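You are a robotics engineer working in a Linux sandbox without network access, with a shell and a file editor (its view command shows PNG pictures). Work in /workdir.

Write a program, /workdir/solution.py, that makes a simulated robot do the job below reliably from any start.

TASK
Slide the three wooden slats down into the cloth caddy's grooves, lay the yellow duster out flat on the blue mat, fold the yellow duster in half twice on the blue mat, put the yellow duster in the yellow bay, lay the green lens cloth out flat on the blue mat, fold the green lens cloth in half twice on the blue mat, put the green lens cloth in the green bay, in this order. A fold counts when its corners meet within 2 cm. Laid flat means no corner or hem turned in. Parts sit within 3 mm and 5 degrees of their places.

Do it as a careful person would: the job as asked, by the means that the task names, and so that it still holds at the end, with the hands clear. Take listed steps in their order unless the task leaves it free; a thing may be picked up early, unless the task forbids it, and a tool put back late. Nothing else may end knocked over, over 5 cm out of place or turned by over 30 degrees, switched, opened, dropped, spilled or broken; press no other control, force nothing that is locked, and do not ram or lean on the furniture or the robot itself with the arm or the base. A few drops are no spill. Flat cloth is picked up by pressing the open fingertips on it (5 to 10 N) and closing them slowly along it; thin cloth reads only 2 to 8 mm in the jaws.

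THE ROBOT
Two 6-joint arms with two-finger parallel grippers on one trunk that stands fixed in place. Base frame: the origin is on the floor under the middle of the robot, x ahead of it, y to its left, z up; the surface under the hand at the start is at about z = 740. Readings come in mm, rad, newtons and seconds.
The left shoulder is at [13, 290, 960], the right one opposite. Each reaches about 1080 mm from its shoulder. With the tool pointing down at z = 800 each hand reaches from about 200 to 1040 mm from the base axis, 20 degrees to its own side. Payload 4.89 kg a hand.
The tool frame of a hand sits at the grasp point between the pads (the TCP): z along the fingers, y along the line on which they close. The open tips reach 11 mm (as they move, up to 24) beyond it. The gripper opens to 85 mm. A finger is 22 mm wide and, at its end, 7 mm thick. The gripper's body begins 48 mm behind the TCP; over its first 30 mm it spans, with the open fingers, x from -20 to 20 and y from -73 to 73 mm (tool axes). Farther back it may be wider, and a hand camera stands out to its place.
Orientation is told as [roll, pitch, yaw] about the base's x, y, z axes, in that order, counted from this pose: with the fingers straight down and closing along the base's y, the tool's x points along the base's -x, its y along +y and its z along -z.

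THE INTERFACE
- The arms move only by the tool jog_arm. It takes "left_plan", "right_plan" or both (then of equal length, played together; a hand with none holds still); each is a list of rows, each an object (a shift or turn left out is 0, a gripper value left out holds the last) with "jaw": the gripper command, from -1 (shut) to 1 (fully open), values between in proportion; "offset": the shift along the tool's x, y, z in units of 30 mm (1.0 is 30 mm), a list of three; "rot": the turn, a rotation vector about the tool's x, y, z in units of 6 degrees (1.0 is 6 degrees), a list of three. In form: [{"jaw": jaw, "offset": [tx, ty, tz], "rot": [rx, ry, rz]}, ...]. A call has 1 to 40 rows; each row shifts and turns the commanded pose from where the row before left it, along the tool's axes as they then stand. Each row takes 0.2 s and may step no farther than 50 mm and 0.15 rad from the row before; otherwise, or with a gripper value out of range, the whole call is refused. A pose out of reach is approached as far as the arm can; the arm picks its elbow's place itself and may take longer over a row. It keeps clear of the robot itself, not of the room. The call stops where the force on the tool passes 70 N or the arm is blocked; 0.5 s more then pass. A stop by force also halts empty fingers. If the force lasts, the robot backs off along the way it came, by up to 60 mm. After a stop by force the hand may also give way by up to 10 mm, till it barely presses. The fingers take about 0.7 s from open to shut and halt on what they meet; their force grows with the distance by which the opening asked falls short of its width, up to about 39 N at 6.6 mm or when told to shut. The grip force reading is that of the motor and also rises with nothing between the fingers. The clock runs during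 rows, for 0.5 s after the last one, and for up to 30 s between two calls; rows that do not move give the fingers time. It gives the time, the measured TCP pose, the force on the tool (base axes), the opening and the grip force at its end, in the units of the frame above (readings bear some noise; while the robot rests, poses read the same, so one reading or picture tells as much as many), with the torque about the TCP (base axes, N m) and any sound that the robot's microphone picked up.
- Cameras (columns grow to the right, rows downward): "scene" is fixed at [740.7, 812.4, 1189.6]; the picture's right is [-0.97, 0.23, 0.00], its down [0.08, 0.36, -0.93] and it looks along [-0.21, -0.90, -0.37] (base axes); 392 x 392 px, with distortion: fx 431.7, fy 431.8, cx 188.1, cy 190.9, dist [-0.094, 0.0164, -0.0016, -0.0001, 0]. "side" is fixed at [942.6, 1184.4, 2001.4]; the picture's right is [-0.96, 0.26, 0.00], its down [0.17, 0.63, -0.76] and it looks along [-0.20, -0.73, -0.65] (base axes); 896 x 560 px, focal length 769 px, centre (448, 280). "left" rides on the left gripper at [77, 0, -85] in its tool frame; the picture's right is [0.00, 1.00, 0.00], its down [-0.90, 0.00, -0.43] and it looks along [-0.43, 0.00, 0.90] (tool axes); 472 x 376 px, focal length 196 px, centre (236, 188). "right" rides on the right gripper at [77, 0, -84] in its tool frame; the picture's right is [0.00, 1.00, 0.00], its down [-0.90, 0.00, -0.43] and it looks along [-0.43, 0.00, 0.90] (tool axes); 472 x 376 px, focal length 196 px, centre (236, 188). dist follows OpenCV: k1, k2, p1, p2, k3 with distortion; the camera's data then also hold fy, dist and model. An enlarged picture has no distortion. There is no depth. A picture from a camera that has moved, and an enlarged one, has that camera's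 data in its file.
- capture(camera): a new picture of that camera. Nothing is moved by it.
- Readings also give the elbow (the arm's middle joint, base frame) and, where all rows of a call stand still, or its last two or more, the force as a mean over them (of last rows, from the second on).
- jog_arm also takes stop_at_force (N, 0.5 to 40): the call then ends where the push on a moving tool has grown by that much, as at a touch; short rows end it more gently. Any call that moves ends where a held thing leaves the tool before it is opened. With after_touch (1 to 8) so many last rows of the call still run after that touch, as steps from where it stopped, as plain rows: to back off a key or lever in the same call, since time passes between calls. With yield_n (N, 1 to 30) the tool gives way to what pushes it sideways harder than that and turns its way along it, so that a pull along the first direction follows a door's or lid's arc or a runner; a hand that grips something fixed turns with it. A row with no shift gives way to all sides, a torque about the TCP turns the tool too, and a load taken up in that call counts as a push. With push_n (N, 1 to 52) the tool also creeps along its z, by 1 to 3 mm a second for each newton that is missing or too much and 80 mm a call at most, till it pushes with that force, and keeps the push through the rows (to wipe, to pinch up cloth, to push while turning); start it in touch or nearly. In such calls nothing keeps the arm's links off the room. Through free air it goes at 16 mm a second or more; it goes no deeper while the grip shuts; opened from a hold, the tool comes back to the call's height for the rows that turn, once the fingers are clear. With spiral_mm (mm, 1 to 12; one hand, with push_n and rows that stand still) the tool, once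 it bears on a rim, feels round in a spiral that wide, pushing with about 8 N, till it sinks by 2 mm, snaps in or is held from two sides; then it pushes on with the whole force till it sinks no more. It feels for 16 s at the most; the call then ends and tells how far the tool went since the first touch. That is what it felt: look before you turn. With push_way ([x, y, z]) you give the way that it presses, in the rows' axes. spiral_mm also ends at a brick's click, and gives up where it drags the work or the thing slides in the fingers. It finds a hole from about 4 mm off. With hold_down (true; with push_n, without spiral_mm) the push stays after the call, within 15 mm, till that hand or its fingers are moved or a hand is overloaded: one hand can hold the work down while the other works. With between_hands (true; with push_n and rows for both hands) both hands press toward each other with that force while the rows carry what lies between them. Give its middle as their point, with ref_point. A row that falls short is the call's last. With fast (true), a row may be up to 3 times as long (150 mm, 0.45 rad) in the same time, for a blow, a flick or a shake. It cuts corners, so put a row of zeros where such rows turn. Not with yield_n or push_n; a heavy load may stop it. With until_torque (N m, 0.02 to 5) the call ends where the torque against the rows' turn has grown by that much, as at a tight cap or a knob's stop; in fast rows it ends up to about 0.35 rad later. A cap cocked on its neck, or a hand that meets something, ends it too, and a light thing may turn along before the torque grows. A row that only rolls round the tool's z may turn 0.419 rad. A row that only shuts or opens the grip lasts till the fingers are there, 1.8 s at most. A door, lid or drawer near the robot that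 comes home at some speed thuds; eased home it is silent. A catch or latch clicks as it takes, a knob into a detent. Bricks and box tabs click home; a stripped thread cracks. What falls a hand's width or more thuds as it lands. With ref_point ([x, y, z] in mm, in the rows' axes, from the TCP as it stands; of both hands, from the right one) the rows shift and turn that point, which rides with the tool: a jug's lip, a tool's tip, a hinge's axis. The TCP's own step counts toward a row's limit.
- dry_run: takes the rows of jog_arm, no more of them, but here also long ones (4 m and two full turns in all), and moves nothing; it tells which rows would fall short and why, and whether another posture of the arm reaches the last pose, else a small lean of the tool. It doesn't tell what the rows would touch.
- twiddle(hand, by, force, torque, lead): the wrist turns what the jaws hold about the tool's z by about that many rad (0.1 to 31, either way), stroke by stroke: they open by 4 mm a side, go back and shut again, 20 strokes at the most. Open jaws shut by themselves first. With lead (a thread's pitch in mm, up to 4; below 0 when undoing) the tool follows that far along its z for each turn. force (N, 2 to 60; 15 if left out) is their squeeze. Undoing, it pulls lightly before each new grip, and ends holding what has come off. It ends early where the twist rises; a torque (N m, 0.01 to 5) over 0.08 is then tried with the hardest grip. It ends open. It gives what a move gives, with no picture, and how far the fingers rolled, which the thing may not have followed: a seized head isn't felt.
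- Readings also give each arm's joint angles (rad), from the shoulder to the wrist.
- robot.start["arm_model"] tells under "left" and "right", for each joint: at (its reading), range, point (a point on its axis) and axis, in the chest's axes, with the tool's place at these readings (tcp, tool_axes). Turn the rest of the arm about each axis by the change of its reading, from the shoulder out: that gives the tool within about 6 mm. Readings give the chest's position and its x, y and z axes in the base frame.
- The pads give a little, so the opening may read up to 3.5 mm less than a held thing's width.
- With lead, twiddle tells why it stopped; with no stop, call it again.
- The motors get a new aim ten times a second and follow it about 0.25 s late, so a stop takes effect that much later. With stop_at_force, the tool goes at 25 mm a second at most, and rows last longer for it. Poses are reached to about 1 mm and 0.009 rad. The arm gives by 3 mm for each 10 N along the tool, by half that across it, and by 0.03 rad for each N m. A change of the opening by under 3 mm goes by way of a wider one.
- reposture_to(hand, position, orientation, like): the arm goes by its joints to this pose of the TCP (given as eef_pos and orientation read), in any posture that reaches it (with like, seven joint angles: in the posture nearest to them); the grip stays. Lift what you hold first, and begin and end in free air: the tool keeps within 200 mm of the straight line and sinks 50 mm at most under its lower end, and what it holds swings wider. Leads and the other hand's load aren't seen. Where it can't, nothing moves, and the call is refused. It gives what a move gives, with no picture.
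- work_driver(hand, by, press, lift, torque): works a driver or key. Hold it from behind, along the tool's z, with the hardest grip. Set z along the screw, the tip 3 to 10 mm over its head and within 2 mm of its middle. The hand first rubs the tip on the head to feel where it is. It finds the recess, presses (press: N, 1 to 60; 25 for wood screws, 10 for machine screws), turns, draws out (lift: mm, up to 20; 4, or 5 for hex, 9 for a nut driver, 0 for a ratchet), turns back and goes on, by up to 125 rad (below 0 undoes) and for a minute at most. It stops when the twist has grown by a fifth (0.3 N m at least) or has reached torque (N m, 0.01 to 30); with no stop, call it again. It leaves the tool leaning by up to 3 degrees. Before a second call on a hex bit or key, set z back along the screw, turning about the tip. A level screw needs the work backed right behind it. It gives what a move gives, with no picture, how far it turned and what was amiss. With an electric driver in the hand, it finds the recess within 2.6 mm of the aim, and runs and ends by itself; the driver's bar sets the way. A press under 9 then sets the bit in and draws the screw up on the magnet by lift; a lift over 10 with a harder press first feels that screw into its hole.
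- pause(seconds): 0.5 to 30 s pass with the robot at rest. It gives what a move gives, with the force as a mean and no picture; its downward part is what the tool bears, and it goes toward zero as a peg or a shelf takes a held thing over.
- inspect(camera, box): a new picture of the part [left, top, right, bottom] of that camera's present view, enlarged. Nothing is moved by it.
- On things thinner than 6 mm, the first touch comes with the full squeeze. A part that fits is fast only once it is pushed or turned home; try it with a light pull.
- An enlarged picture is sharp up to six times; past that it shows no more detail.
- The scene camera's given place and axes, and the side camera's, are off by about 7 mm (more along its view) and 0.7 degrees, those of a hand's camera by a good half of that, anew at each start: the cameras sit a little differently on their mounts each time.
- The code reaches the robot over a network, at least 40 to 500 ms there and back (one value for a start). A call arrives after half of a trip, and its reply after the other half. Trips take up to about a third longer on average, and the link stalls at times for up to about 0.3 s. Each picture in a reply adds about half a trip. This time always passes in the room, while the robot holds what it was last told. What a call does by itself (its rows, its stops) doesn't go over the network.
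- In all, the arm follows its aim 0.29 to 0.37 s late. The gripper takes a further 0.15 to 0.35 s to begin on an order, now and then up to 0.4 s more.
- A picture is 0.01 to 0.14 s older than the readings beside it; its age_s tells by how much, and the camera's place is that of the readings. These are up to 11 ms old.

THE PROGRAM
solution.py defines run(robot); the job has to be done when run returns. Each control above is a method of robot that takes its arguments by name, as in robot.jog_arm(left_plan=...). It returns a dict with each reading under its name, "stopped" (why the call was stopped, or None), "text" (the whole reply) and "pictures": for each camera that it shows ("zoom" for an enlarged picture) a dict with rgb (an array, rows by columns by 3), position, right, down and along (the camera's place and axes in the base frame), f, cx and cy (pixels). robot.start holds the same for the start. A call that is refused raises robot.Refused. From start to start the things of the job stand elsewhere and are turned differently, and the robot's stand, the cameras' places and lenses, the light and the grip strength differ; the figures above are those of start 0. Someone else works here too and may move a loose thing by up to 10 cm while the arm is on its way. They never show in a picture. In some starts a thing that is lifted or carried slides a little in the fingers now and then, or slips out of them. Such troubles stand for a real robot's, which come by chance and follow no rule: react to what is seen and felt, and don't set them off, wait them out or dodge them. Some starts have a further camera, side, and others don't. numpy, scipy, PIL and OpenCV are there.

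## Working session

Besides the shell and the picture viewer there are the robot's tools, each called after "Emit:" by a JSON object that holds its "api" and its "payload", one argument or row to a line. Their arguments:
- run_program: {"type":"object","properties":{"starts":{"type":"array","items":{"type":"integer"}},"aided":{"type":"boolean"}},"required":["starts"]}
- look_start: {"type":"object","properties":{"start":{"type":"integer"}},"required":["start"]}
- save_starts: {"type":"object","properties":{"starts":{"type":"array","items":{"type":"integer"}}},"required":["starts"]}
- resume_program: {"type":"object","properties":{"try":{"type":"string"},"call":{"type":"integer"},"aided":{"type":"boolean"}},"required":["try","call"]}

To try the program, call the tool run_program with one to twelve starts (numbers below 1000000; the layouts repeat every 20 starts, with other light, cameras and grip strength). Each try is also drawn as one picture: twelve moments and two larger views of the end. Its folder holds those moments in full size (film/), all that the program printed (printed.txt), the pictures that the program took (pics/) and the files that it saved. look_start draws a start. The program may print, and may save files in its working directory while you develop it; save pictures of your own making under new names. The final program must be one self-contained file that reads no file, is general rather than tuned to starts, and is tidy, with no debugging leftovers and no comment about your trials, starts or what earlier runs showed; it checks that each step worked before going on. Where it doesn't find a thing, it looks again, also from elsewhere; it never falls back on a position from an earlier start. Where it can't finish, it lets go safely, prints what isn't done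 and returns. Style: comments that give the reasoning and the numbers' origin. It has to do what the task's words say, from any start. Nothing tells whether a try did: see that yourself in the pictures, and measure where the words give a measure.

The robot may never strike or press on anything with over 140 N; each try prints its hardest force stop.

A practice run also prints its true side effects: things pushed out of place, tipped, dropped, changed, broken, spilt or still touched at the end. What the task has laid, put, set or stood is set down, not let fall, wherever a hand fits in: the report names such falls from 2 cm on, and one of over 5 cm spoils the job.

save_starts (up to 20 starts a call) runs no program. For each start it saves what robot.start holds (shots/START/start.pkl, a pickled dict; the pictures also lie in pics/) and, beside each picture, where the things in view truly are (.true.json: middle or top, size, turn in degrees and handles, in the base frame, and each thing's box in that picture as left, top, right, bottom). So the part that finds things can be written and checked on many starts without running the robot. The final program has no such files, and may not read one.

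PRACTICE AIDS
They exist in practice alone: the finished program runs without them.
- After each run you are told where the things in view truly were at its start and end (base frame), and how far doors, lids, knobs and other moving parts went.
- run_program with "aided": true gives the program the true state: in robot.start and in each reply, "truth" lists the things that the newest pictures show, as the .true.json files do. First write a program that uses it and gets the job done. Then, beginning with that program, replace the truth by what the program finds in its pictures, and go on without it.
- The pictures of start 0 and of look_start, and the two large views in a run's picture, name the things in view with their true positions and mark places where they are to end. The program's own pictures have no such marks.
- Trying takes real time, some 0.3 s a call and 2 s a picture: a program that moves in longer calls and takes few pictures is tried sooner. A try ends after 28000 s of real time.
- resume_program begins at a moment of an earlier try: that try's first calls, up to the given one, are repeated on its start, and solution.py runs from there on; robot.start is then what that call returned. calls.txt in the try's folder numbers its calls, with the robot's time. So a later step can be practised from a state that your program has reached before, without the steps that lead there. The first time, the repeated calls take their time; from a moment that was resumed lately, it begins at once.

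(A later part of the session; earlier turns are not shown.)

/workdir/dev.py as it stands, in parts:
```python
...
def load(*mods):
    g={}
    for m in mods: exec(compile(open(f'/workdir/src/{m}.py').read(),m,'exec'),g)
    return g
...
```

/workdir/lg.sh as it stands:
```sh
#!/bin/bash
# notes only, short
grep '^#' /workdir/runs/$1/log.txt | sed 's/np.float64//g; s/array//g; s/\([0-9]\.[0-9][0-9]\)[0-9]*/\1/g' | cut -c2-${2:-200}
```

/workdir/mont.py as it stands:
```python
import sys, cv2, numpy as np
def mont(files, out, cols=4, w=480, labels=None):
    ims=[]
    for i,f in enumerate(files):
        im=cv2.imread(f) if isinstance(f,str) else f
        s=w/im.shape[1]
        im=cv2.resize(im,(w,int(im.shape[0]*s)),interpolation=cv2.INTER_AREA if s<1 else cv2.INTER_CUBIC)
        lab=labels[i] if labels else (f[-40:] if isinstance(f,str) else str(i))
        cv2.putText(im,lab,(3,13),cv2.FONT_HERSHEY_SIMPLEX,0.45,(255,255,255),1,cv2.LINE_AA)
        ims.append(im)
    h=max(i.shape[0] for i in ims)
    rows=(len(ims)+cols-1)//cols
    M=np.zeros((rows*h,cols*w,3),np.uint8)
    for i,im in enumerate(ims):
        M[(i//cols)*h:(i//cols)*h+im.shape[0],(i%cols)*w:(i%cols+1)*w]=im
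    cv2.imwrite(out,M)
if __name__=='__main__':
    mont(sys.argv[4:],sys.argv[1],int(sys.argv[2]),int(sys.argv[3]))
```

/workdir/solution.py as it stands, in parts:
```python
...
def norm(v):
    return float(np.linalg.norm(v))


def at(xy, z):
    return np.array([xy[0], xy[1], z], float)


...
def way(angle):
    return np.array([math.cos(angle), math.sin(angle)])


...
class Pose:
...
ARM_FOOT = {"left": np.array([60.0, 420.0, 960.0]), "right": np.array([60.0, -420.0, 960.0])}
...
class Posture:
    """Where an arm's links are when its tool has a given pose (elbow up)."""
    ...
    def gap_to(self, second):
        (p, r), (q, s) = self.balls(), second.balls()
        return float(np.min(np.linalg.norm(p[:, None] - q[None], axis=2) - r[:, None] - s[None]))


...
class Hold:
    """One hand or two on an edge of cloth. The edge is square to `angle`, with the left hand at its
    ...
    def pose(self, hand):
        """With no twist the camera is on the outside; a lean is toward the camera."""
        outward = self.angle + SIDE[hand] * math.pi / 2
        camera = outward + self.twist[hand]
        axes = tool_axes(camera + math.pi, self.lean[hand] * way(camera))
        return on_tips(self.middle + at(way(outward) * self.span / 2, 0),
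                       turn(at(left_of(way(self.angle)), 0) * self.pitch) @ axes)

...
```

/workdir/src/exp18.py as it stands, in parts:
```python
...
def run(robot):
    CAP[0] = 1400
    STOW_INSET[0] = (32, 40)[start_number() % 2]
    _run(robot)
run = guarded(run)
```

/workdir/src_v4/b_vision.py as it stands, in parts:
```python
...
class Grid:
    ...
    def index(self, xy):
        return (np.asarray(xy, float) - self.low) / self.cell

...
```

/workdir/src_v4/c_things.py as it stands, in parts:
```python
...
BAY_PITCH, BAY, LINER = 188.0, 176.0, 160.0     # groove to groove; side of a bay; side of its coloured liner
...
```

```bash
cd /workdir; for d in $(ls runs | grep '^030\|^029'); do ./lg.sh $d 190 | grep -B3 -A3 'fold (14' | grep 'folded 1\|pinched' | head -60| sed "s/'left'/L/g; s/'right'/R/g; s/  */ /g; s/\[ /[/g" > /tmp/x; python3 - $d <<'EOF'
import sys,re
L=[l for l in open('runs/%s/log.txt'%sys.argv[1]) if l.startswith('#')]
for i,l in enumerate(L):
    if 'fold (14' in l:
        f=[x for x in L[:i] if 'folded 1' in x][-1]; p=[x for x in L[i:] if 'pinched' in x]
        tr=[x for x in L[:i] if 'TRUE' in x][-1]
        if not p: continue
        s=[float(v) for v in re.findall(r'[\d.]+',f.split('[')[1].split(']')[0])]
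        print(sys.argv[1][:3],sys.argv[1][-3:],'widths',sorted(s)[:2],'len',sorted(s)[2:],p[0].split('] ',1)[1].strip(), tr.split('TRUE')[1].strip())
EOF
done
```

```text
029 120 widths [136.4, 139.1] len [273.5, 274.8] [7.6, 3.9] [4.8, 3.4] d[135 137 271 272 302 305] z[5 3 2 4] top 10.0
029 123 widths [132.3, 137.7] len [273.3, 278.7] [2.7, 8.0] [2.4, 3.2] d[129 135 270 277 301 306] z[12  6  7  5] top 12.0
029 125 widths [135.4, 135.4] len [276.4, 277.7] [3.5, 3.4] [3.3, 3.4] d[133 138 277 279 309 310] z[ 1  3  1 10] top 10.0
029 131 widths [134.9, 137.6] len [272.1, 276.1] [4.2, 4.2] [4.4, 3.6] d[134 139 275 276 306 308] z[ 6  3  1 13] top 14.0
029 138 widths [136.1, 136.1] len [275.8, 277.2] [4.0, 4.1] [4.0, 4.1] d[136 138 276 276 308 308] z[ 1  5  9 11] top 14.0
030 140 widths [136.5, 136.5] len [275.9, 275.9] [4.2, 5.2] [4.2, 4.7] d[136 136 276 277 308 309] z[8 1 7 4] top 11.0
030 141 widths [137.7, 137.7] len [273.2, 277.4] [4.7, 3.3] [4.3, 3.3] d[137 138 273 274 303 309] z[ 5 13  4  4] top 14.0
030 141 widths [134.8, 137.6] len [275.7, 277.0] [2.5, 3.2] [2.5, 3.2] d[124 140 276 278 304 310] z[1 4 3 2] top 16.0
030 141 widths [135.9, 135.9] len [274.7, 276.0] [5.1, 5.7] [4.7, 5.7] d[136 137 272 274 305 305] z[3 1 1 4] top 12.0
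030 142 widths [132.1, 137.6] len [274.9, 274.9] [4.7, 4.2] [4.5, 4.2] d[131 133 271 276 301 307] z[16  4  2  1] top 16.0
030 142 widths [135.3, 138.1] len [274.3, 277.1] [2.3, 4.0] [2.3, 3.6] d[135 136 272 275 304 306] z[ 4  4 13  6] top 13.0
030 142 widths [131.1, 136.8] len [274.2, 281.0] [6.3, 4.2] [3.6, 4.2] d[128 137 273 275 304 304] z[1 4 8 6] top 18.0
030 142 widths [131.7, 140.0] len [272.2, 277.6] [4.5, 4.8] [4.0, 4.3] d[130 137 272 277 304 306] z[11  4  2  2] top 14.0
030 143 widths [135.1, 135.1] len [273.9, 273.9] [4.4, 3.6] [4.4, 3.6] d[136 138 275 276 307 309] z[3 5 3 3] top 11.0
030 143 widths [135.1, 135.1] len [274.4, 277.1] [5.4, 2.9] [2.2, 2.9] d[136 137 275 276 306 309] z[7 7 1 6] top 11.0
030 145 widths [136.7, 136.7] len [274.7, 276.1] [4.2, 3.6] [3.4, 3.6] d[134 136 273 275 305 306] z[7 1 7 9] top 11.0
030 145 widths [135.0, 137.7] len [272.6, 276.7] [3.2, 4.1] [2.8, 4.1] d[135 139 271 275 305 307] z[ 2  2  2 11] top 13.0
030 145 widths [135.0, 135.0] len [277.3, 277.3] [2.5, 4.1] [2.7, 4.1] d[136 137 275 276 307 309] z[6 5 4 6] top 14.0
030 145 widths [129.3, 137.6] len [274.8, 278.7] [2.9, 1.6] [2.5, 1.6] d[124 129 266 274 292 304] z[1 3 7 4] top 26.0
030 146 widths [137.1, 137.1] len [275.2, 275.2] [2.6, 3.5] [2.6, 3.5] d[137 138 275 275 307 307] z[5 1 4 6] top 10.0
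030 146 widths [137.2, 137.2] len [273.6, 277.7] [4.5, 4.2] [4.5, 4.2] d[135 136 275 277 307 308] z[7 1 8 6] top 11.0
030 147 widths [136.9, 136.9] len [274.8, 276.2] [5.1, 4.2] [5.1, 3.9] d[135 137 273 279 306 309] z[6 1 2 7] top 9.0
030 147 widths [137.4, 137.4] len [275.7, 278.5] [5.1, 4.1] [4.8, 4.1] d[135 136 274 274 305 306] z[ 9 16  5  6] top 18.0
030 148 widths [138.7, 138.7] len [275.3, 276.6] [5.3, 3.3] [2.6, 3.3] d[135 136 273 277 304 309] z[4 1 1 7] top 11.0
030 148 widths [131.8, 137.3] len [275.8, 276.0] [4.7, 3.9] [4.7, 3.9] d[133 133 275 275 303 308] z[6 1 7 8] top 11.0
030 149 widths [136.3, 139.1] len [274.9, 280.4] [2.9, 4.5] [2.6, 4.5] d[137 139 275 280 309 311] z[1 2 1 3] top 10.0
030 149 widths [136.5, 139.3] len [275.8, 277.2] [2.3, 3.6] [2.3, 2.9] d[134 135 274 276 305 308] z[ 8  5  7 14] top 14.0
030 152 widths [134.9, 137.7] len [276.4, 277.8] [4.1, 3.1] [2.3, 3.1] d[136 138 276 278 308 310] z[3 7 1 8] top 10.0
030 152 widths [135.2, 137.9] len [276.7, 276.7] [2.3, 5.5] [2.3, 4.7] d[133 136 272 277 303 308] z[ 2  8 10 11] top 18.0
030 152 widths [129.6, 137.9] len [274.7, 278.5] [5.2, 4.2] [2.3, 4.2] d[121 133 274 281 303 307] z[ 7 15  5  2] top 22.0
```

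```bash
cd /workdir; python3 - <<'EOF'
import re,glob
rows=[]
for d in sorted(glob.glob('runs/030_start*')):
    L=[l for l in open(d+'/log.txt') if l.startswith('#')]
    pic=None
    for i,l in enumerate(L):
        if ' pic ' in l: pic=int(l.split()[2]); tr=l.split('TRUE')[-1].strip()
        if 'outline up' in l and float(l.split()[3])>0.955:
            nxt=L[i+1].split()[1]
            a=[[round(float(v)) for v in g.split()] for g in re.findall(r'\[([^\]]*)\]',l)]
            rows.append((d[-3:],pic,nxt,l.split()[3],a,tr))
import pickle; pickle.dump(rows,open('/tmp/rows.pkl','wb'))
for r in rows:
    if r[0] in('151','143','146'): print(r[0],r[1],r[2],r[3],*r[4],r[5][r[5].index('z'):])
print(len(rows),sum(r[2]=='FLAT' for r in rows))
EOF
python3 - <<'EOF'
import pickle,subprocess
rows=pickle.load(open('/tmp/rows.pkl','rb'))
fs=['/workdir/runs/030_start%s/o%02d.png'%(r[0],r[1]) for r in rows if r[0]=='151']
subprocess.run(['python3','/workdir/mont.py','/workdir/v/m.png','5','320']+fs[:20])
EOF
```

```text
143 3 lay 0.969 [271, 268, 266, 271] [8, 18, 1, 4] [9, 11, 3, 6] z[1 1 2 8] top 19.0
143 5 draw 0.975 [275, 268, 270, 263] [4, 4, 3, 5] [3, 7, 6, 2] z[1 1 1 1] top 13.0
143 6 draw 0.985 [266, 269, 274, 274] [2, 2, 4, 4] [7, 3, 3, 2] z[1 1 1 2] top 13.0
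143 7 FLAT 0.997 [272, 267, 269, 275] [2, 2, 3, 4] [3, 5, 2, 1] z[1 1 2 2] top 7.0
143 21 lay 0.992 [274, 270, 268, 273] [2, 3, 11, 4] [1, 4, 2, 2] z[ 1  2 15  1] top 22.0
143 22 lay 0.984 [267, 269, 273, 272] [1, 2, 13, 4] [2, 6, 3, 1] z[ 1  2 15  1] top 22.0
143 23 lay 0.974 [268, 271, 265, 271] [4, 5, 12, 1] [2, 5, 2, 4] z[ 1  2 14  1] top 22.0
143 25 lay 0.988 [270, 273, 270, 270] [4, 1, 3, 17] [1, 4, 5, 7] z[1 1 1 1] top 14.0
143 27 lay 0.982 [272, 264, 273, 270] [2, 1, 3, 11] [2, 2, 6, 1] z[6 4 1 5] top 9.0
143 29 lay 0.997 [271, 272, 274, 272] [4, 2, 2, 16] [1, 2, 4, 5] z[1 1 1 1] top 8.0
143 31 lay 0.98 [271, 266, 271, 268] [1, 2, 3, 11] [2, 1, 6, 1] z[7 4 8 2] top 8.0
143 33 lay 0.963 [260, 272, 265, 274] [4, 2, 5, 14] [2, 4, 3, 4] z[3 3 1 1] top 12.0
143 35 FLAT 0.98 [273, 265, 270, 268] [3, 4, 2, 9] [2, 2, 6, 2] z[11  1  6  2] top 11.0
143 41 lay 0.965 [263, 274, 276, 264] [5, 3, 2, 19] [2, 2, 8, 12] z[13  1  4 10] top 17.0
146 3 lay 0.971 [270, 275, 262, 268] [6, 5, 7, 4] [4, 2, 4, 6] z[1 1 1 1] top 12.0
146 5 FLAT 1.006 [274, 271, 274, 273] [3, 2, 2, 3] [2, 2, 2, 2] z[3 5 2 3] top 7.0
146 13 lay 0.972 [270, 264, 270, 267] [12, 2, 1, 1] [6, 2, 2, 5] z[1 3 7 7] top 12.0
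146 15 lay 0.972 [274, 264, 266, 272] [3, 5, 3, 12] [5, 2, 4, 7] z[1 1 1 3] top 12.0
146 17 lay 0.98 [272, 265, 272, 270] [3, 11, 3, 9] [6, 2, 5, 4] z[7 2 4 4] top 14.0
146 19 lay 0.991 [270, 273, 268, 276] [2, 4, 2, 10] [2, 2, 3, 5] z[ 3  7  1 10] top 11.0
146 21 lay 0.961 [265, 277, 267, 263] [16, 4, 10, 3] [16, 3, 3, 4] z[6 1 2 1] top 16.0
146 23 lay 0.961 [280, 264, 258, 271] [3, 15, 0, 8] [8, 8, 4, 4] z[ 3 10  1  7] top 13.0
146 25 draw 0.978 [272, 270, 261, 273] [2, 4, 1, 7] [2, 4, 4, 3] z[8 1 4 1] top 10.0
146 26 FLAT 0.987 [268, 271, 271, 271] [1, 4, 1, 5] [3, 4, 2, 2] z[7 1 5 1] top 7.0
146 38 lay 0.97 [267, 272, 267, 269] [5, 11, 3, 2] [8, 6, 5, 4] z[ 1 14  1  8] top 21.0
146 40 lay 0.978 [267, 271, 269, 271] [9, 1, 2, 1] [7, 2, 2, 5] z[1 6 5 2] top 10.0
151 3 lay 0.98 [272, 271, 272, 271] [6, 7, 33, 2] [4, 22, 19, 2] z[1 1 7 1] top 10.0
151 5 lay 0.975 [273, 269, 262, 272] [3, 14, 2, 4] [3, 8, 3, 2] z[1 7 2 3] top 21.0
151 7 lay 0.997 [273, 269, 275, 274] [4, 25, 3, 5] [13, 14, 3, 2] z[1 3 1 1] top 9.0
151 9 lay 0.994 [274, 272, 274, 269] [3, 1, 18, 3] [2, 7, 8, 2] z[3 3 9 5] top 18.0
151 10 lay 0.988 [274, 271, 271, 268] [3, 1, 20, 4] [2, 9, 10, 2] z[ 4  3 11  6] top 12.0
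151 11 lay 0.992 [273, 272, 270, 272] [6, 2, 20, 3] [2, 10, 10, 5] z[ 1  1 11  5] top 12.0
151 13 lay 0.996 [270, 276, 272, 268] [17, 1, 2, 2] [8, 1, 2, 6] z[1 4 1 5] top 23.0
151 15 lay 0.979 [271, 272, 274, 266] [5, 15, 3, 15] [8, 4, 11, 6] z[ 8  1  1 18] top 18.0
151 18 lay 0.99 [272, 268, 272, 274] [20, 1, 1, 3] [9, 3, 2, 11] z[ 6  1 12  2] top 13.0
151 20 lay 0.993 [275, 271, 270, 274] [16, 2, 6, 2] [10, 2, 2, 7] z[13  9  1  2] top 13.0
151 22 lay 0.98 [273, 268, 271, 266] [3, 4, 4, 17] [2, 1, 5, 9] z[1 5 1 5] top 11.0
151 24 lay 0.986 [274, 273, 269, 273] [20, 1, 10, 4] [10, 2, 10, 8] z[8 4 1 2] top 14.0
151 26 lay 0.974 [274, 275, 258, 272] [2, 21, 2, 3] [11, 10, 2, 2] z[6 1 1 2] top 14.0
151 28 lay 0.979 [270, 272, 267, 272] [21, 2, 0, 3] [11, 2, 2, 10] z[4 5 6 1] top 13.0
151 30 lay 0.987 [272, 274, 264, 274] [7, 21, 2, 3] [9, 9, 2, 4] z[1 2 1 1] top 11.0
151 32 lay 0.998 [274, 275, 271, 272] [2, 4, 17, 4] [2, 8, 11, 3] z[3 2 2 7] top 15.0
151 37 lay 0.991 [274, 274, 268, 271] [3, 17, 5, 4] [8, 4, 3, 3] z[1 1 1 3] top 12.0
104 28
```

View /workdir/v/m.png

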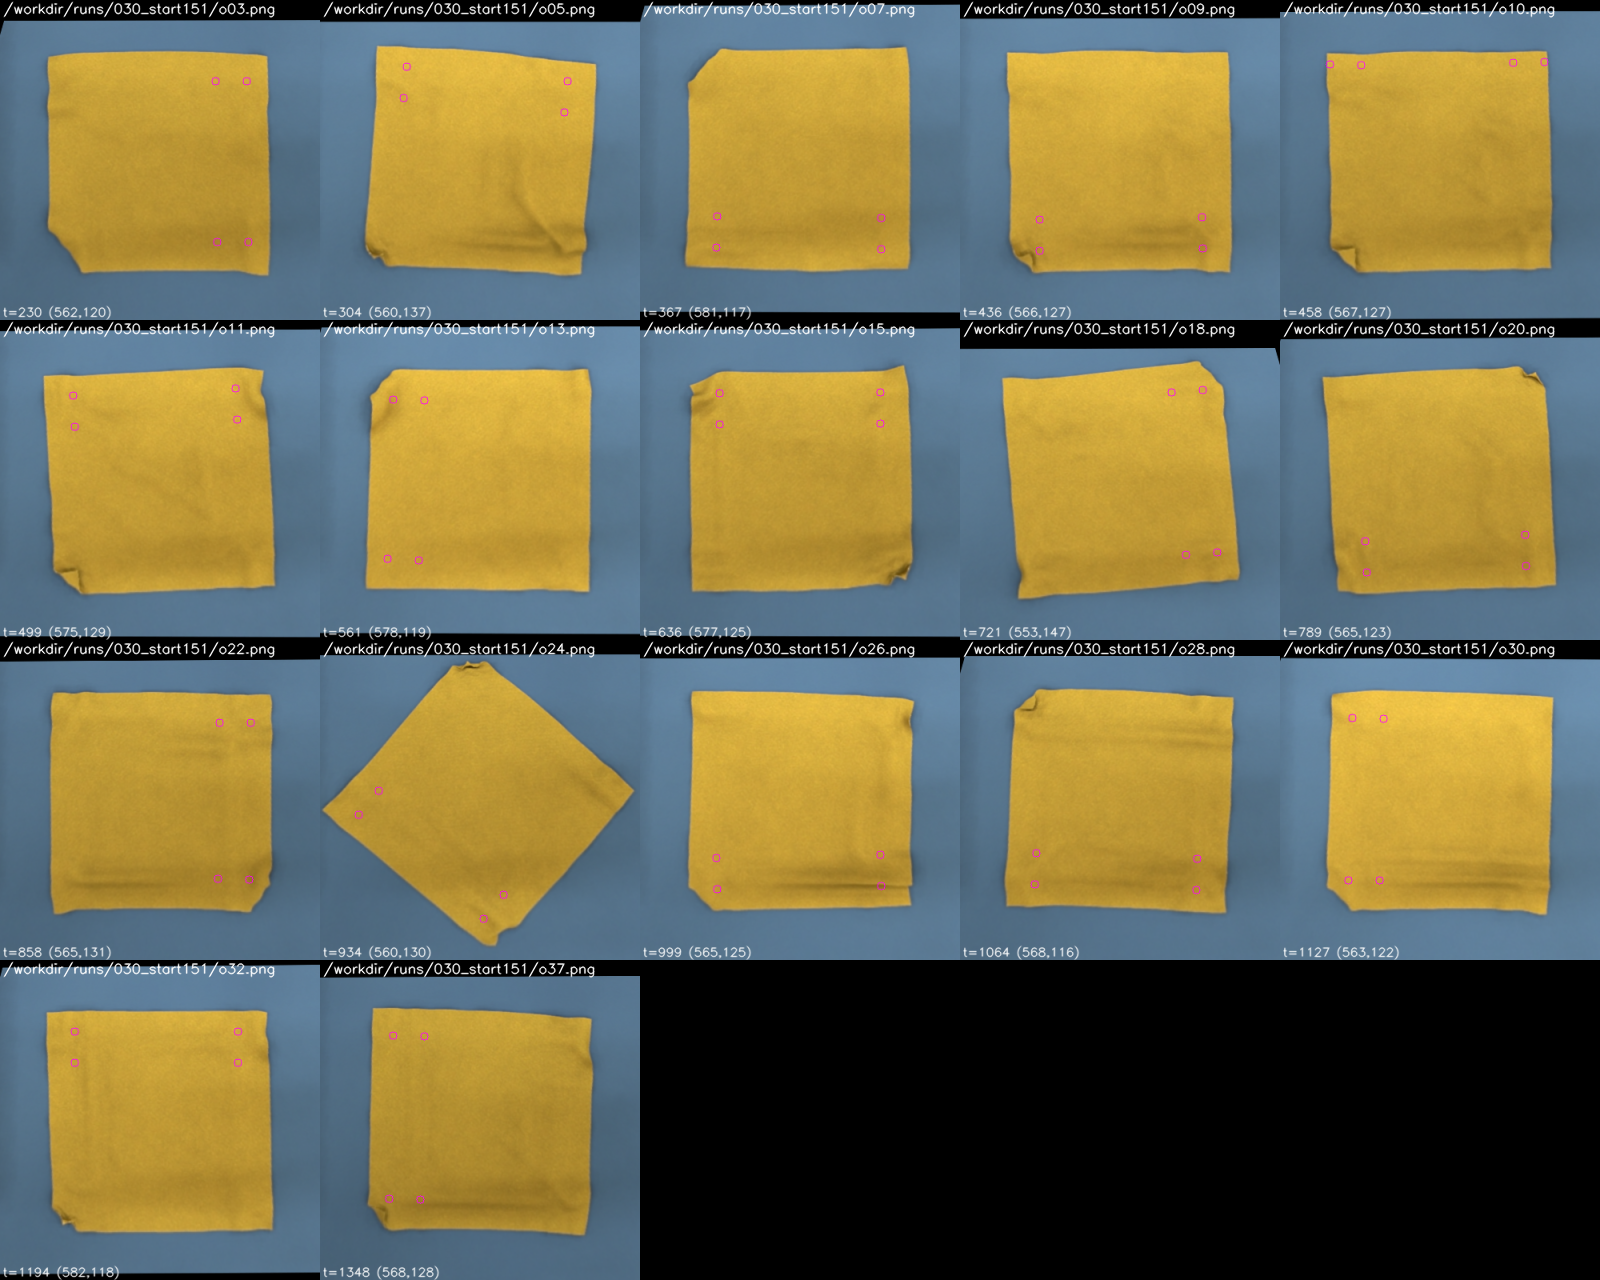

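```bash
cd /workdir; ls runs/030_start151/pics | sed -n '60,75p'; cat > ears.py <<'EOF'
import re,glob,sys,cv2,numpy as np,json
import solution as S
tiles=[]
for st in sys.argv[2:]:
    d='runs/%s_start%s'%(sys.argv[1],st)
    L=[l for l in open(d+'/log.txt') if l.startswith('#')]
    for i,l in enumerate(L):
        if ' pic ' in l: pic=int(l.split()[2])
        if 'outline' in l and float(l.split()[3])>0.93:
            im=cv2.imread(d+'/o%02d.png'%pic)
            hsv=cv2.cvtColor(im,cv2.COLOR_BGR2HSV); m=((hsv[...,0]<85)&(hsv[...,0]>12)&(hsv[...,1]>70)).astype(np.uint8); m[380:]=0
            c=max(cv2.findContours(m,cv2.RETR_EXTERNAL,cv2.CHAIN_APPROX_NONE)[0],key=len)[:,0]
            box=cv2.boxPoints(cv2.minAreaRect(c)); g=[np.linalg.norm(c-b,axis=1).min() for b in box]
            gaps=[float(v) for v in re.findall(r'\[([^\]]*)\]',l)[1].split()]
            if max(gaps)<9: continue
            b=box[np.argmax(g)]; mid=box.mean(0); u=(mid-b)/np.linalg.norm(mid-b); ctr=b+u*28
            M=np.array([[u[1],-u[0],0],[u[0],u[1],0]])*2.2; M[:,2]=np.array([88,78])-M[:,:2]@ctr
            t=cv2.warpAffine(im,M,(176,156),flags=cv2.INTER_CUBIC)
            cv2.putText(t,'%s o%d g%d'%(st,pic,max(gaps)),(2,150),cv2.FONT_HERSHEY_SIMPLEX,0.5,(255,255,255),1,cv2.LINE_AA); tiles.append(t)
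while len(tiles)%9: tiles.append(np.zeros_like(tiles[0]))
cv2.imwrite('v/m.png',np.vstack([np.hstack(tiles[i:i+9]) for i in range(0,len(tiles),9)]))
EOF
python3 ears.py 030 140 141 142 143 145 146 147 148 149 151 152
```

```text
088_zoom.png
099_right.json
099_right.png
101_left.json
101_left.png
102_right.json
102_right.png
104_left.json
104_left.png
106_right.json
106_right.png
108_zoom.json
108_zoom.png
111_right.json
111_right.png
112_left.json
```

View /workdir/v/m.png

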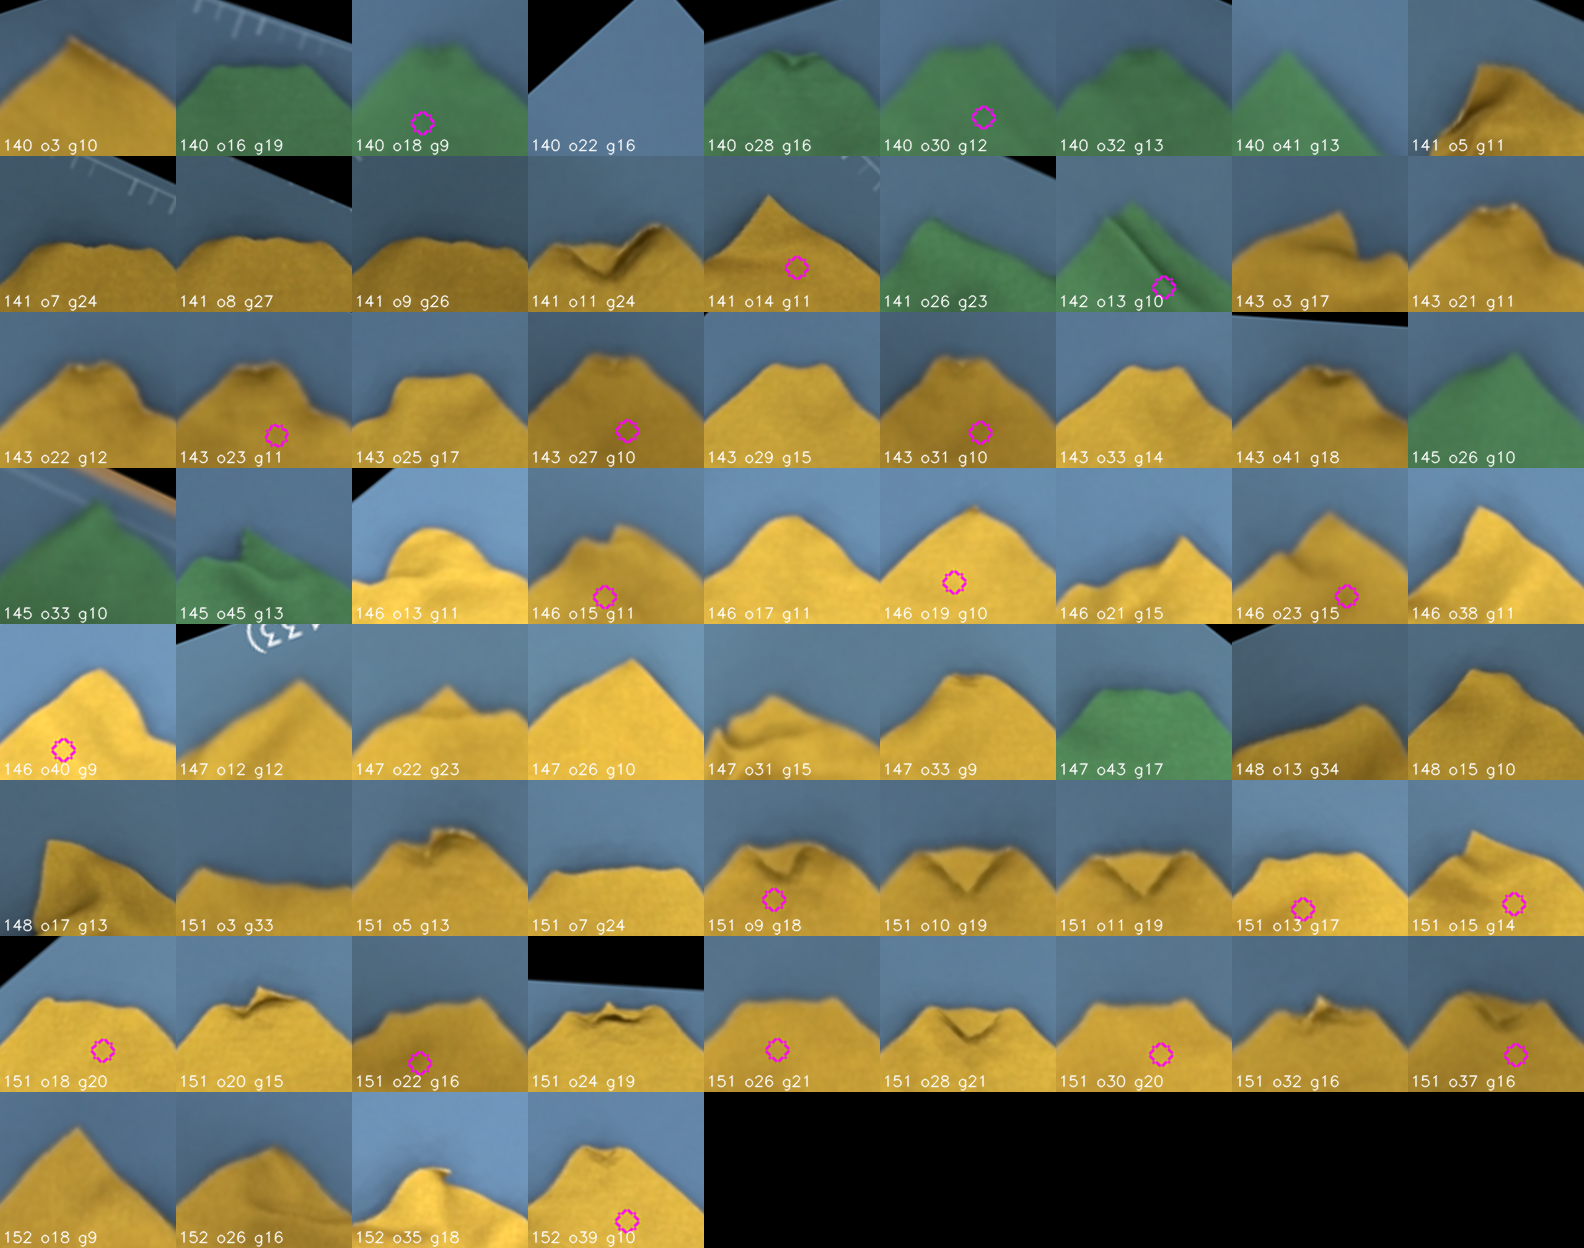

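```bash
cd /workdir; python3 - <<'EOF'
import glob,cv2,numpy as np,re
t=[]
for d in sorted(glob.glob('runs/030_start*')):
    L=[l for l in open(d+'/log.txt') if l.startswith('#') and ('IN BAY' in l or ' stow ' in l)]
    bays=sorted(glob.glob(d+'/o*_bay.png')); grips=sorted(glob.glob(d+'/o*_grip.png')); carr=sorted(glob.glob(d+'/o*_carry.png'))
    st=[l for l in L if ' stow ' in l]; ib=[l for l in L if 'IN BAY' in l]
    for b,g,c,s,i in zip(bays,grips,carr,st,ib):
        B=cv2.imread(b); h,w=B.shape[:2]; B=B[int(h*.12):int(h*.88),w//2-int(h*.38):w//2+int(h*.38)]
        ims=[cv2.resize(x,(180,180),interpolation=cv2.INTER_AREA) for x in (cv2.imread(g),cv2.imread(c),B)]
        im=np.hstack(ims); txt='%s in%s %s'%(d[-3:],s.split()[2],' '.join(i.split()[3:5]))
        cv2.putText(im,txt,(3,16),cv2.FONT_HERSHEY_SIMPLEX,0.55,(255,255,255),2); t.append(im); print(txt,i.split('TRUE')[1].strip(), re.sub(r'(\.\d\d)\d*',r'\1',s.split(' ',3)[3].strip()))
while len(t)%3: t.append(np.zeros_like(t[0]))
cv2.imwrite('v/m.png',np.vstack([np.hstack(t[i:i+3]) for i in range(0,len(t),3)]))
EOF
```

```text
140 in32 0 0.094 d[127 132 132 133 181 190] z[20 22 18  5] top 30.0 -0.00 {'right': -2.22e-16} {'right': 0.0} -1.57 {'right': 0.0}
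141 in40 0 0.141 d[108 126 134 142 175 182] z[ 6 25 19 19] top 33.0 0.0 {'right': 0.0} {'right': 0.0} -1.58 {'right': 0.0}
141 in40 0 0.092 d[118 132 133 137 182 186] z[ 6 12 26 26] top 46.0 -0.01 {'right': 2.22e-16} {'right': 0.0} -1.58 {'right': 0.0}
142 in32 0 0.065 d[123 130 138 146 188 192] z[16 16  5 17] top 33.0 -0.00 {'right': 0.0} {'right': 0.0} -1.55 {'right': 0.0}
142 in32 0 0.228 d[110 135 138 148 188 188] z[ 7 12 15 14] top 38.0 -0.01 {'right': -2.22e-16} {'right': 0.0} -1.55 {'right': 0.0}
142 in32 0 0.421 d[ 93 119 122 133 162 167] z[10 17  9 12] top 57.0 0.02 {'right': 0.0} {'right': 0.0} -1.55 {'right': 0.0}
143 in40 2475 0.238 d[ 69 113 194 197 200 229] z[ 5 66 41 15] top 70.0 -0.00 {'right': -2.22e-16} {'right': 0.0} -1.55 {'right': 0.0}
145 in40 0 0.026 d[101 132 136 136 169 188] z[ 6 18 23 15] top 32.0 0.00 {'right': 2.22e-16} {'right': 0.0} -1.59 {'right': 0.0}
146 in32 0 0.181 d[116 127 137 145 184 189] z[12 14 15 15] top 40.0 -0.02 {'right': 0.0} {'right': 0.0} -1.57 {'right': 0.0}
147 in40 0 0.317 d[102 115 121 129 160 163] z[10 18 12 48] top 60.0 0.0 {'right': 0.0} {'right': 0.0} -1.57 {'right': 0.0}
147 in40 0 0.098 d[113 126 133 134 179 179] z[16 19  5  5] top 59.0 -0.00 {'right': 0.0} {'right': 0.0} -1.57 {'right': 0.0}
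148 in32 0 0.134 d[120 126 141 144 183 193] z[ 7 10  9 20] top 39.0 -0.03 {'right': 2.22e-16} {'right': 0.0} -1.59 {'right': 0.0}
```

View /workdir/v/m.png

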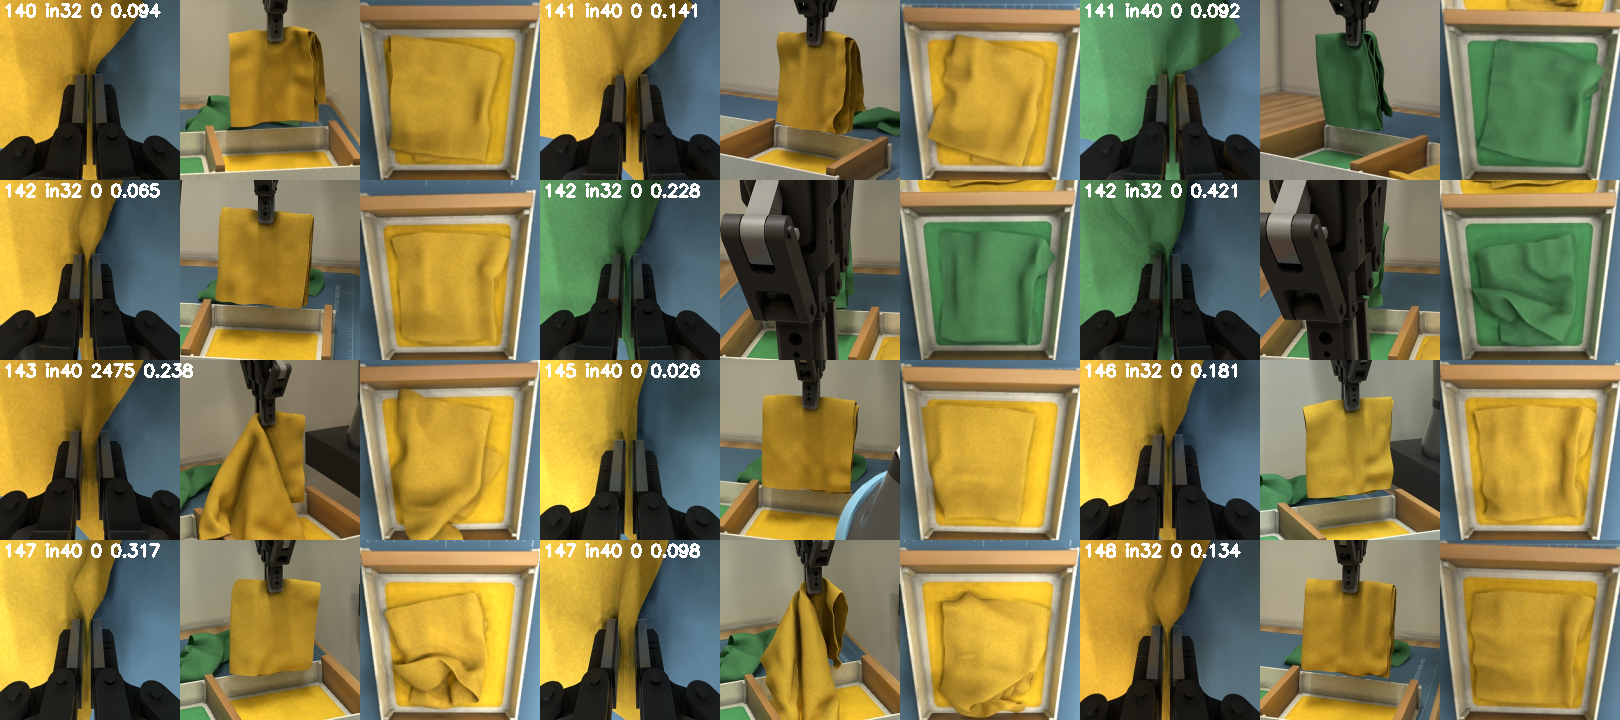

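```bash
cd /workdir; for d in runs/029_* runs/030_*; do grep '^#' $d/log.txt | grep -A6 ' stow ' | grep 'stow\|pinched\|over bay\|IN BAY' | sed "s/np.float64//g" | awk -v d=${d#runs/} '/ stow /{printf "\n%s in%s ",d,$3; next} /pinched/{printf "%s %s ",$4,$5; next} /over bay/{printf "%s ",$NF; next} {printf "%s %s",$4,$5}'; done; echo; python3 - <<'EOF'
import pickle,glob,re,numpy as np,math
s=pickle.load(open(sorted(glob.glob('shots/*/start.pkl'))[0],'rb'))
for j in s['arm_model']['right']['joints'] if 'joints' in s['arm_model']['right'] else []: print(j)
print(s['arm_model']['right'].keys())
EOF
grep -h 'out of reach' runs/02[89]*/log.txt runs/030*/log.txt | grep -v '^#' | sed 's/ e\[[^]]*\] F\[[^]]*\] o[0-9.]*//g; s/approached as far as the arm can//g; s/(1 is at the shoulder)//g' | cut -c1-230 | awk 'NR<=16'
```

```text
029_start120 in34 [7.6] [4.8] 4.3 0 0.123
029_start125 in44 [7.0] [4.3] 4.0 8 0.215[6.1] [6.0] 
029_start131 in44 [3.1] [3.1] 3.6 0 0.016
029_start138 in34 [6.2] [3.4] 3.4 0 0.073
030_start140 in32 [6.9] [2.8] 2.8 0 0.094
030_start141 in40 [7.2] [7.0] 3.5 0 0.141
030_start141 in40 [3.3] [2.8] 2.8 0 0.092
030_start142 in32 [8.2] [3.6] 3.6 0 0.065
030_start142 in32 [8.3] [4.8] 4.7 0 0.228[4.3] [4.3] 
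030_start142 in32 [6.0] [3.6] 3.6 0 0.421[3.8] [2.4] 
030_start143 in40 [9.7] [9.7] 9.1 2475 0.238[2.7] [2.7] 
030_start145 in40 [9.6] [4.1] 4.1 0 0.026
030_start146 in32 [7.8] [4.6] 3.8 0 0.181[4.0] [4.0] 
030_start147 in40 [7.5] [4.8] 4.1 0 0.317[5.4] [2.7] 
030_start147 in40 [10.7] [10.7] 2.3 0 0.098
030_start148 in32 [6.3] [4.0] 4.0 0 0.134
dict_keys(['at', 'range', 'point', 'axis', 'slides', 'tcp', 'tool_axes'])
   t=91.9 w=187 r n19 p[731.8 -38.2 854.7] |   right hand out of reach, : row 15 (row 15: joint 3 at its end ; short by 6.0 mm and 0.035 rad)
   t=94.6 w=193 r n14 p[729.4 -39.5 873.6] |   right hand out of reach, : row 1 (row 1: joint 3 at its end ; short by 20.0 mm and 0.0 rad)
   t=101.3 w=208 r n14 p[742.  -64.1 871.7] |   right hand out of reach, : row 12 (row 12: joint 3 at its end ; short by 38.0 mm and 0.122 rad)
   t=110.1 w=226 r n14 p[743.2 -64.5 871.1] |   right hand out of reach, : row 12 (row 12: joint 3 at its end ; short by 37.0 mm and 0.122 rad)
<run_path>.Trouble: a free move was stopped: a pose was out of reach
   t=181.3 w=327 l n21 p[457.8 261.  882.3] | r n21 p[321.3 317.  876. ] |   left hand out of reach, : row 18 (row 18: the arm would meet the other arm; short by 11.0 mm and 0.07 rad) / right hand out of reach, : row 18 (row 18: t
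   t=195.0 w=345 l n21 p[451.6 276.3 900.4] | r n21 p[335.2 250.8 904.1] |   right hand out of reach, : row 16 (row 16: the arm would meet the other arm; short by 10.0 mm and 0.017 rad)
   t=196.2 w=348 l n17 p[451.4 277.2 901.2] |   left hand out of reach, : row 1 (row 1: the arm would meet the other arm; short by 16.0 mm and 0.14 rad)
   t=400.9 w=1335 l n18 p[ 433.3  477.9 1075.2] | r n18 p[658.2 277.9 845.1] |   right hand out of reach, : row 1 (row 1: joint 3 at its end ; short by 35.0 mm and 0.0 rad)
   t=403.7 w=1339 r n20 p[656.3 275.4 872.6] |   right hand out of reach, : row 1 (row 1: joint 3 at its end ; short by 10.0 mm and 0.0 rad)
   t=1088.4 w=2898 l n20 p[435.9 298.2 871.6] | r n20 p[580.5 350.3 872.7] |   right hand out of reach, : row 17 (row 17: joint 3 at its end ; short by 5.0 mm and 0.017 rad)
   t=1100.8 w=2906 l n20 p[433.5 297.5 870.7] | r n20 p[581.2 349.8 874.1] |   right hand out of reach, : row 17 (row 17: joint 3 at its end ; short by 7.0 mm and 0.017 rad)
   t=1113.3 w=2915 l n20 p[434.3 296.1 872. ] | r n20 p[583.2 348.6 874. ] |   right hand out of reach, : row 17 (row 17: joint 3 at its end ; short by 8.0 mm and 0.017 rad)
   t=179.2 w=235 l n21 p[455.7 260.3 885. ] | r n21 p[323.3 317.9 877. ] |   left hand out of reach, : row 18 (row 18: the arm would meet the other arm; short by 15.0 mm and 0.087 rad) / right hand out of reach, : row 18 (row 18: 
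   t=193.9 w=249 l n21 p[455.2 261.4 883.5] | r n21 p[320.9 317.3 877.5] |   left hand out of reach, : row 18 (row 18: the arm would meet the other arm; short by 12.0 mm and 0.07 rad) / right hand out of reach, : row 18 (row 18: t
   t=229.1 w=289 l n21 p[457.2 264.4 886.1] | r n21 p[325.7 321.3 877.6] |   left hand out of reach, : row 18 (row 18: the arm would meet the other arm; short by 17.0 mm and 0.105 rad) / right hand out of reach, : row 18 (row 18: 
```

```bash
cd /workdir; python3 - <<'EOF'
import pickle,glob,re,numpy as np,math
from solution import *
s=pickle.load(open(sorted(glob.glob('shots/*/start.pkl'))[0],'rb'))
print(np.round(s['arm_model']['right']['range'],2).tolist(), s['arm_model']['right']['at'])
h=Hold((0,0,740),1.9387,150,{'right':-1.3726,'left':-1.2575},{'right':.17,'left':.17})
ax=h.pose('right').axes
def span(hand,pose):
    P=Posture(hand,pose); foot=ARM_FOOT[hand]; k=P.capsules[2][1]; ah=at(way(P.heading),0)
    return math.hypot((k-foot)@ah,k[2]-foot[2]), P.spare, P.roll
print(span('right',Pose((581,349.8,874),ax)),span('right',Pose((583,355,800),ax)),span('right',Pose((583,355,880),ax)))
h=Hold((390,290,740),-1.9495,0,{'left':1.0308,'right':-0.4062},{'left':.3,'right':.17})
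for z,dz in ((885,-8),(801,0)):
  L=Pose((455.5,260,z),h.pose('left').axes); R=Pose((322,317+(10 if dz==0 else 0),z+dz),h.pose('right').axes)
  print(Posture('left',L).gap_to(Posture('right',R)))
EOF
grep -A12 'o25\|t=1083 lay' runs/030_start142/calls.txt | head -3; grep -h ' lay \| fold ' runs/030*/log.txt runs/029*/log.txt| grep "'left'.*'right'\|'right'.*'left'" | awk '{a=($2=="lay")?$4:(($3=="None")?$4:$5); if(a<0)a=-a; printf "%.1f\n",a}' | sort -n | uniq -c | tr '\n' ';'
```

```text
[[-2.97, 2.97], [-1.66, 1.95], [0.0, 0.0], [0.03, 2.86], [-1.15, 4.76], [-2.97, 2.97], [-3.05, 3.05]] [-0.06423, -0.21694, 0.0, 1.90189, 1.68512, 1.57045, -0.06458]
(817.8315007373934, -12.831500737393412, 1.346190494955881) (813.0625772301939, -8.062577230193938, 1.3436818588034316) (824.2712466575106, -19.271246657510574, 1.3436818588034316)
14.965285909649282
3.803740397106907
    127 0.0;     69 0.1;     12 0.2;     18 0.3;     24 0.4;     17 0.5;      8 0.6;     37 0.7;     33 0.8;     36 0.9;      7 1.0;     16 1.1;     16 1.2;     14 1.3;     16 1.4;     29 1.5;     19 1.6;      3 1.7;      1 1.8;      4 1.9;      2 2.0;
```

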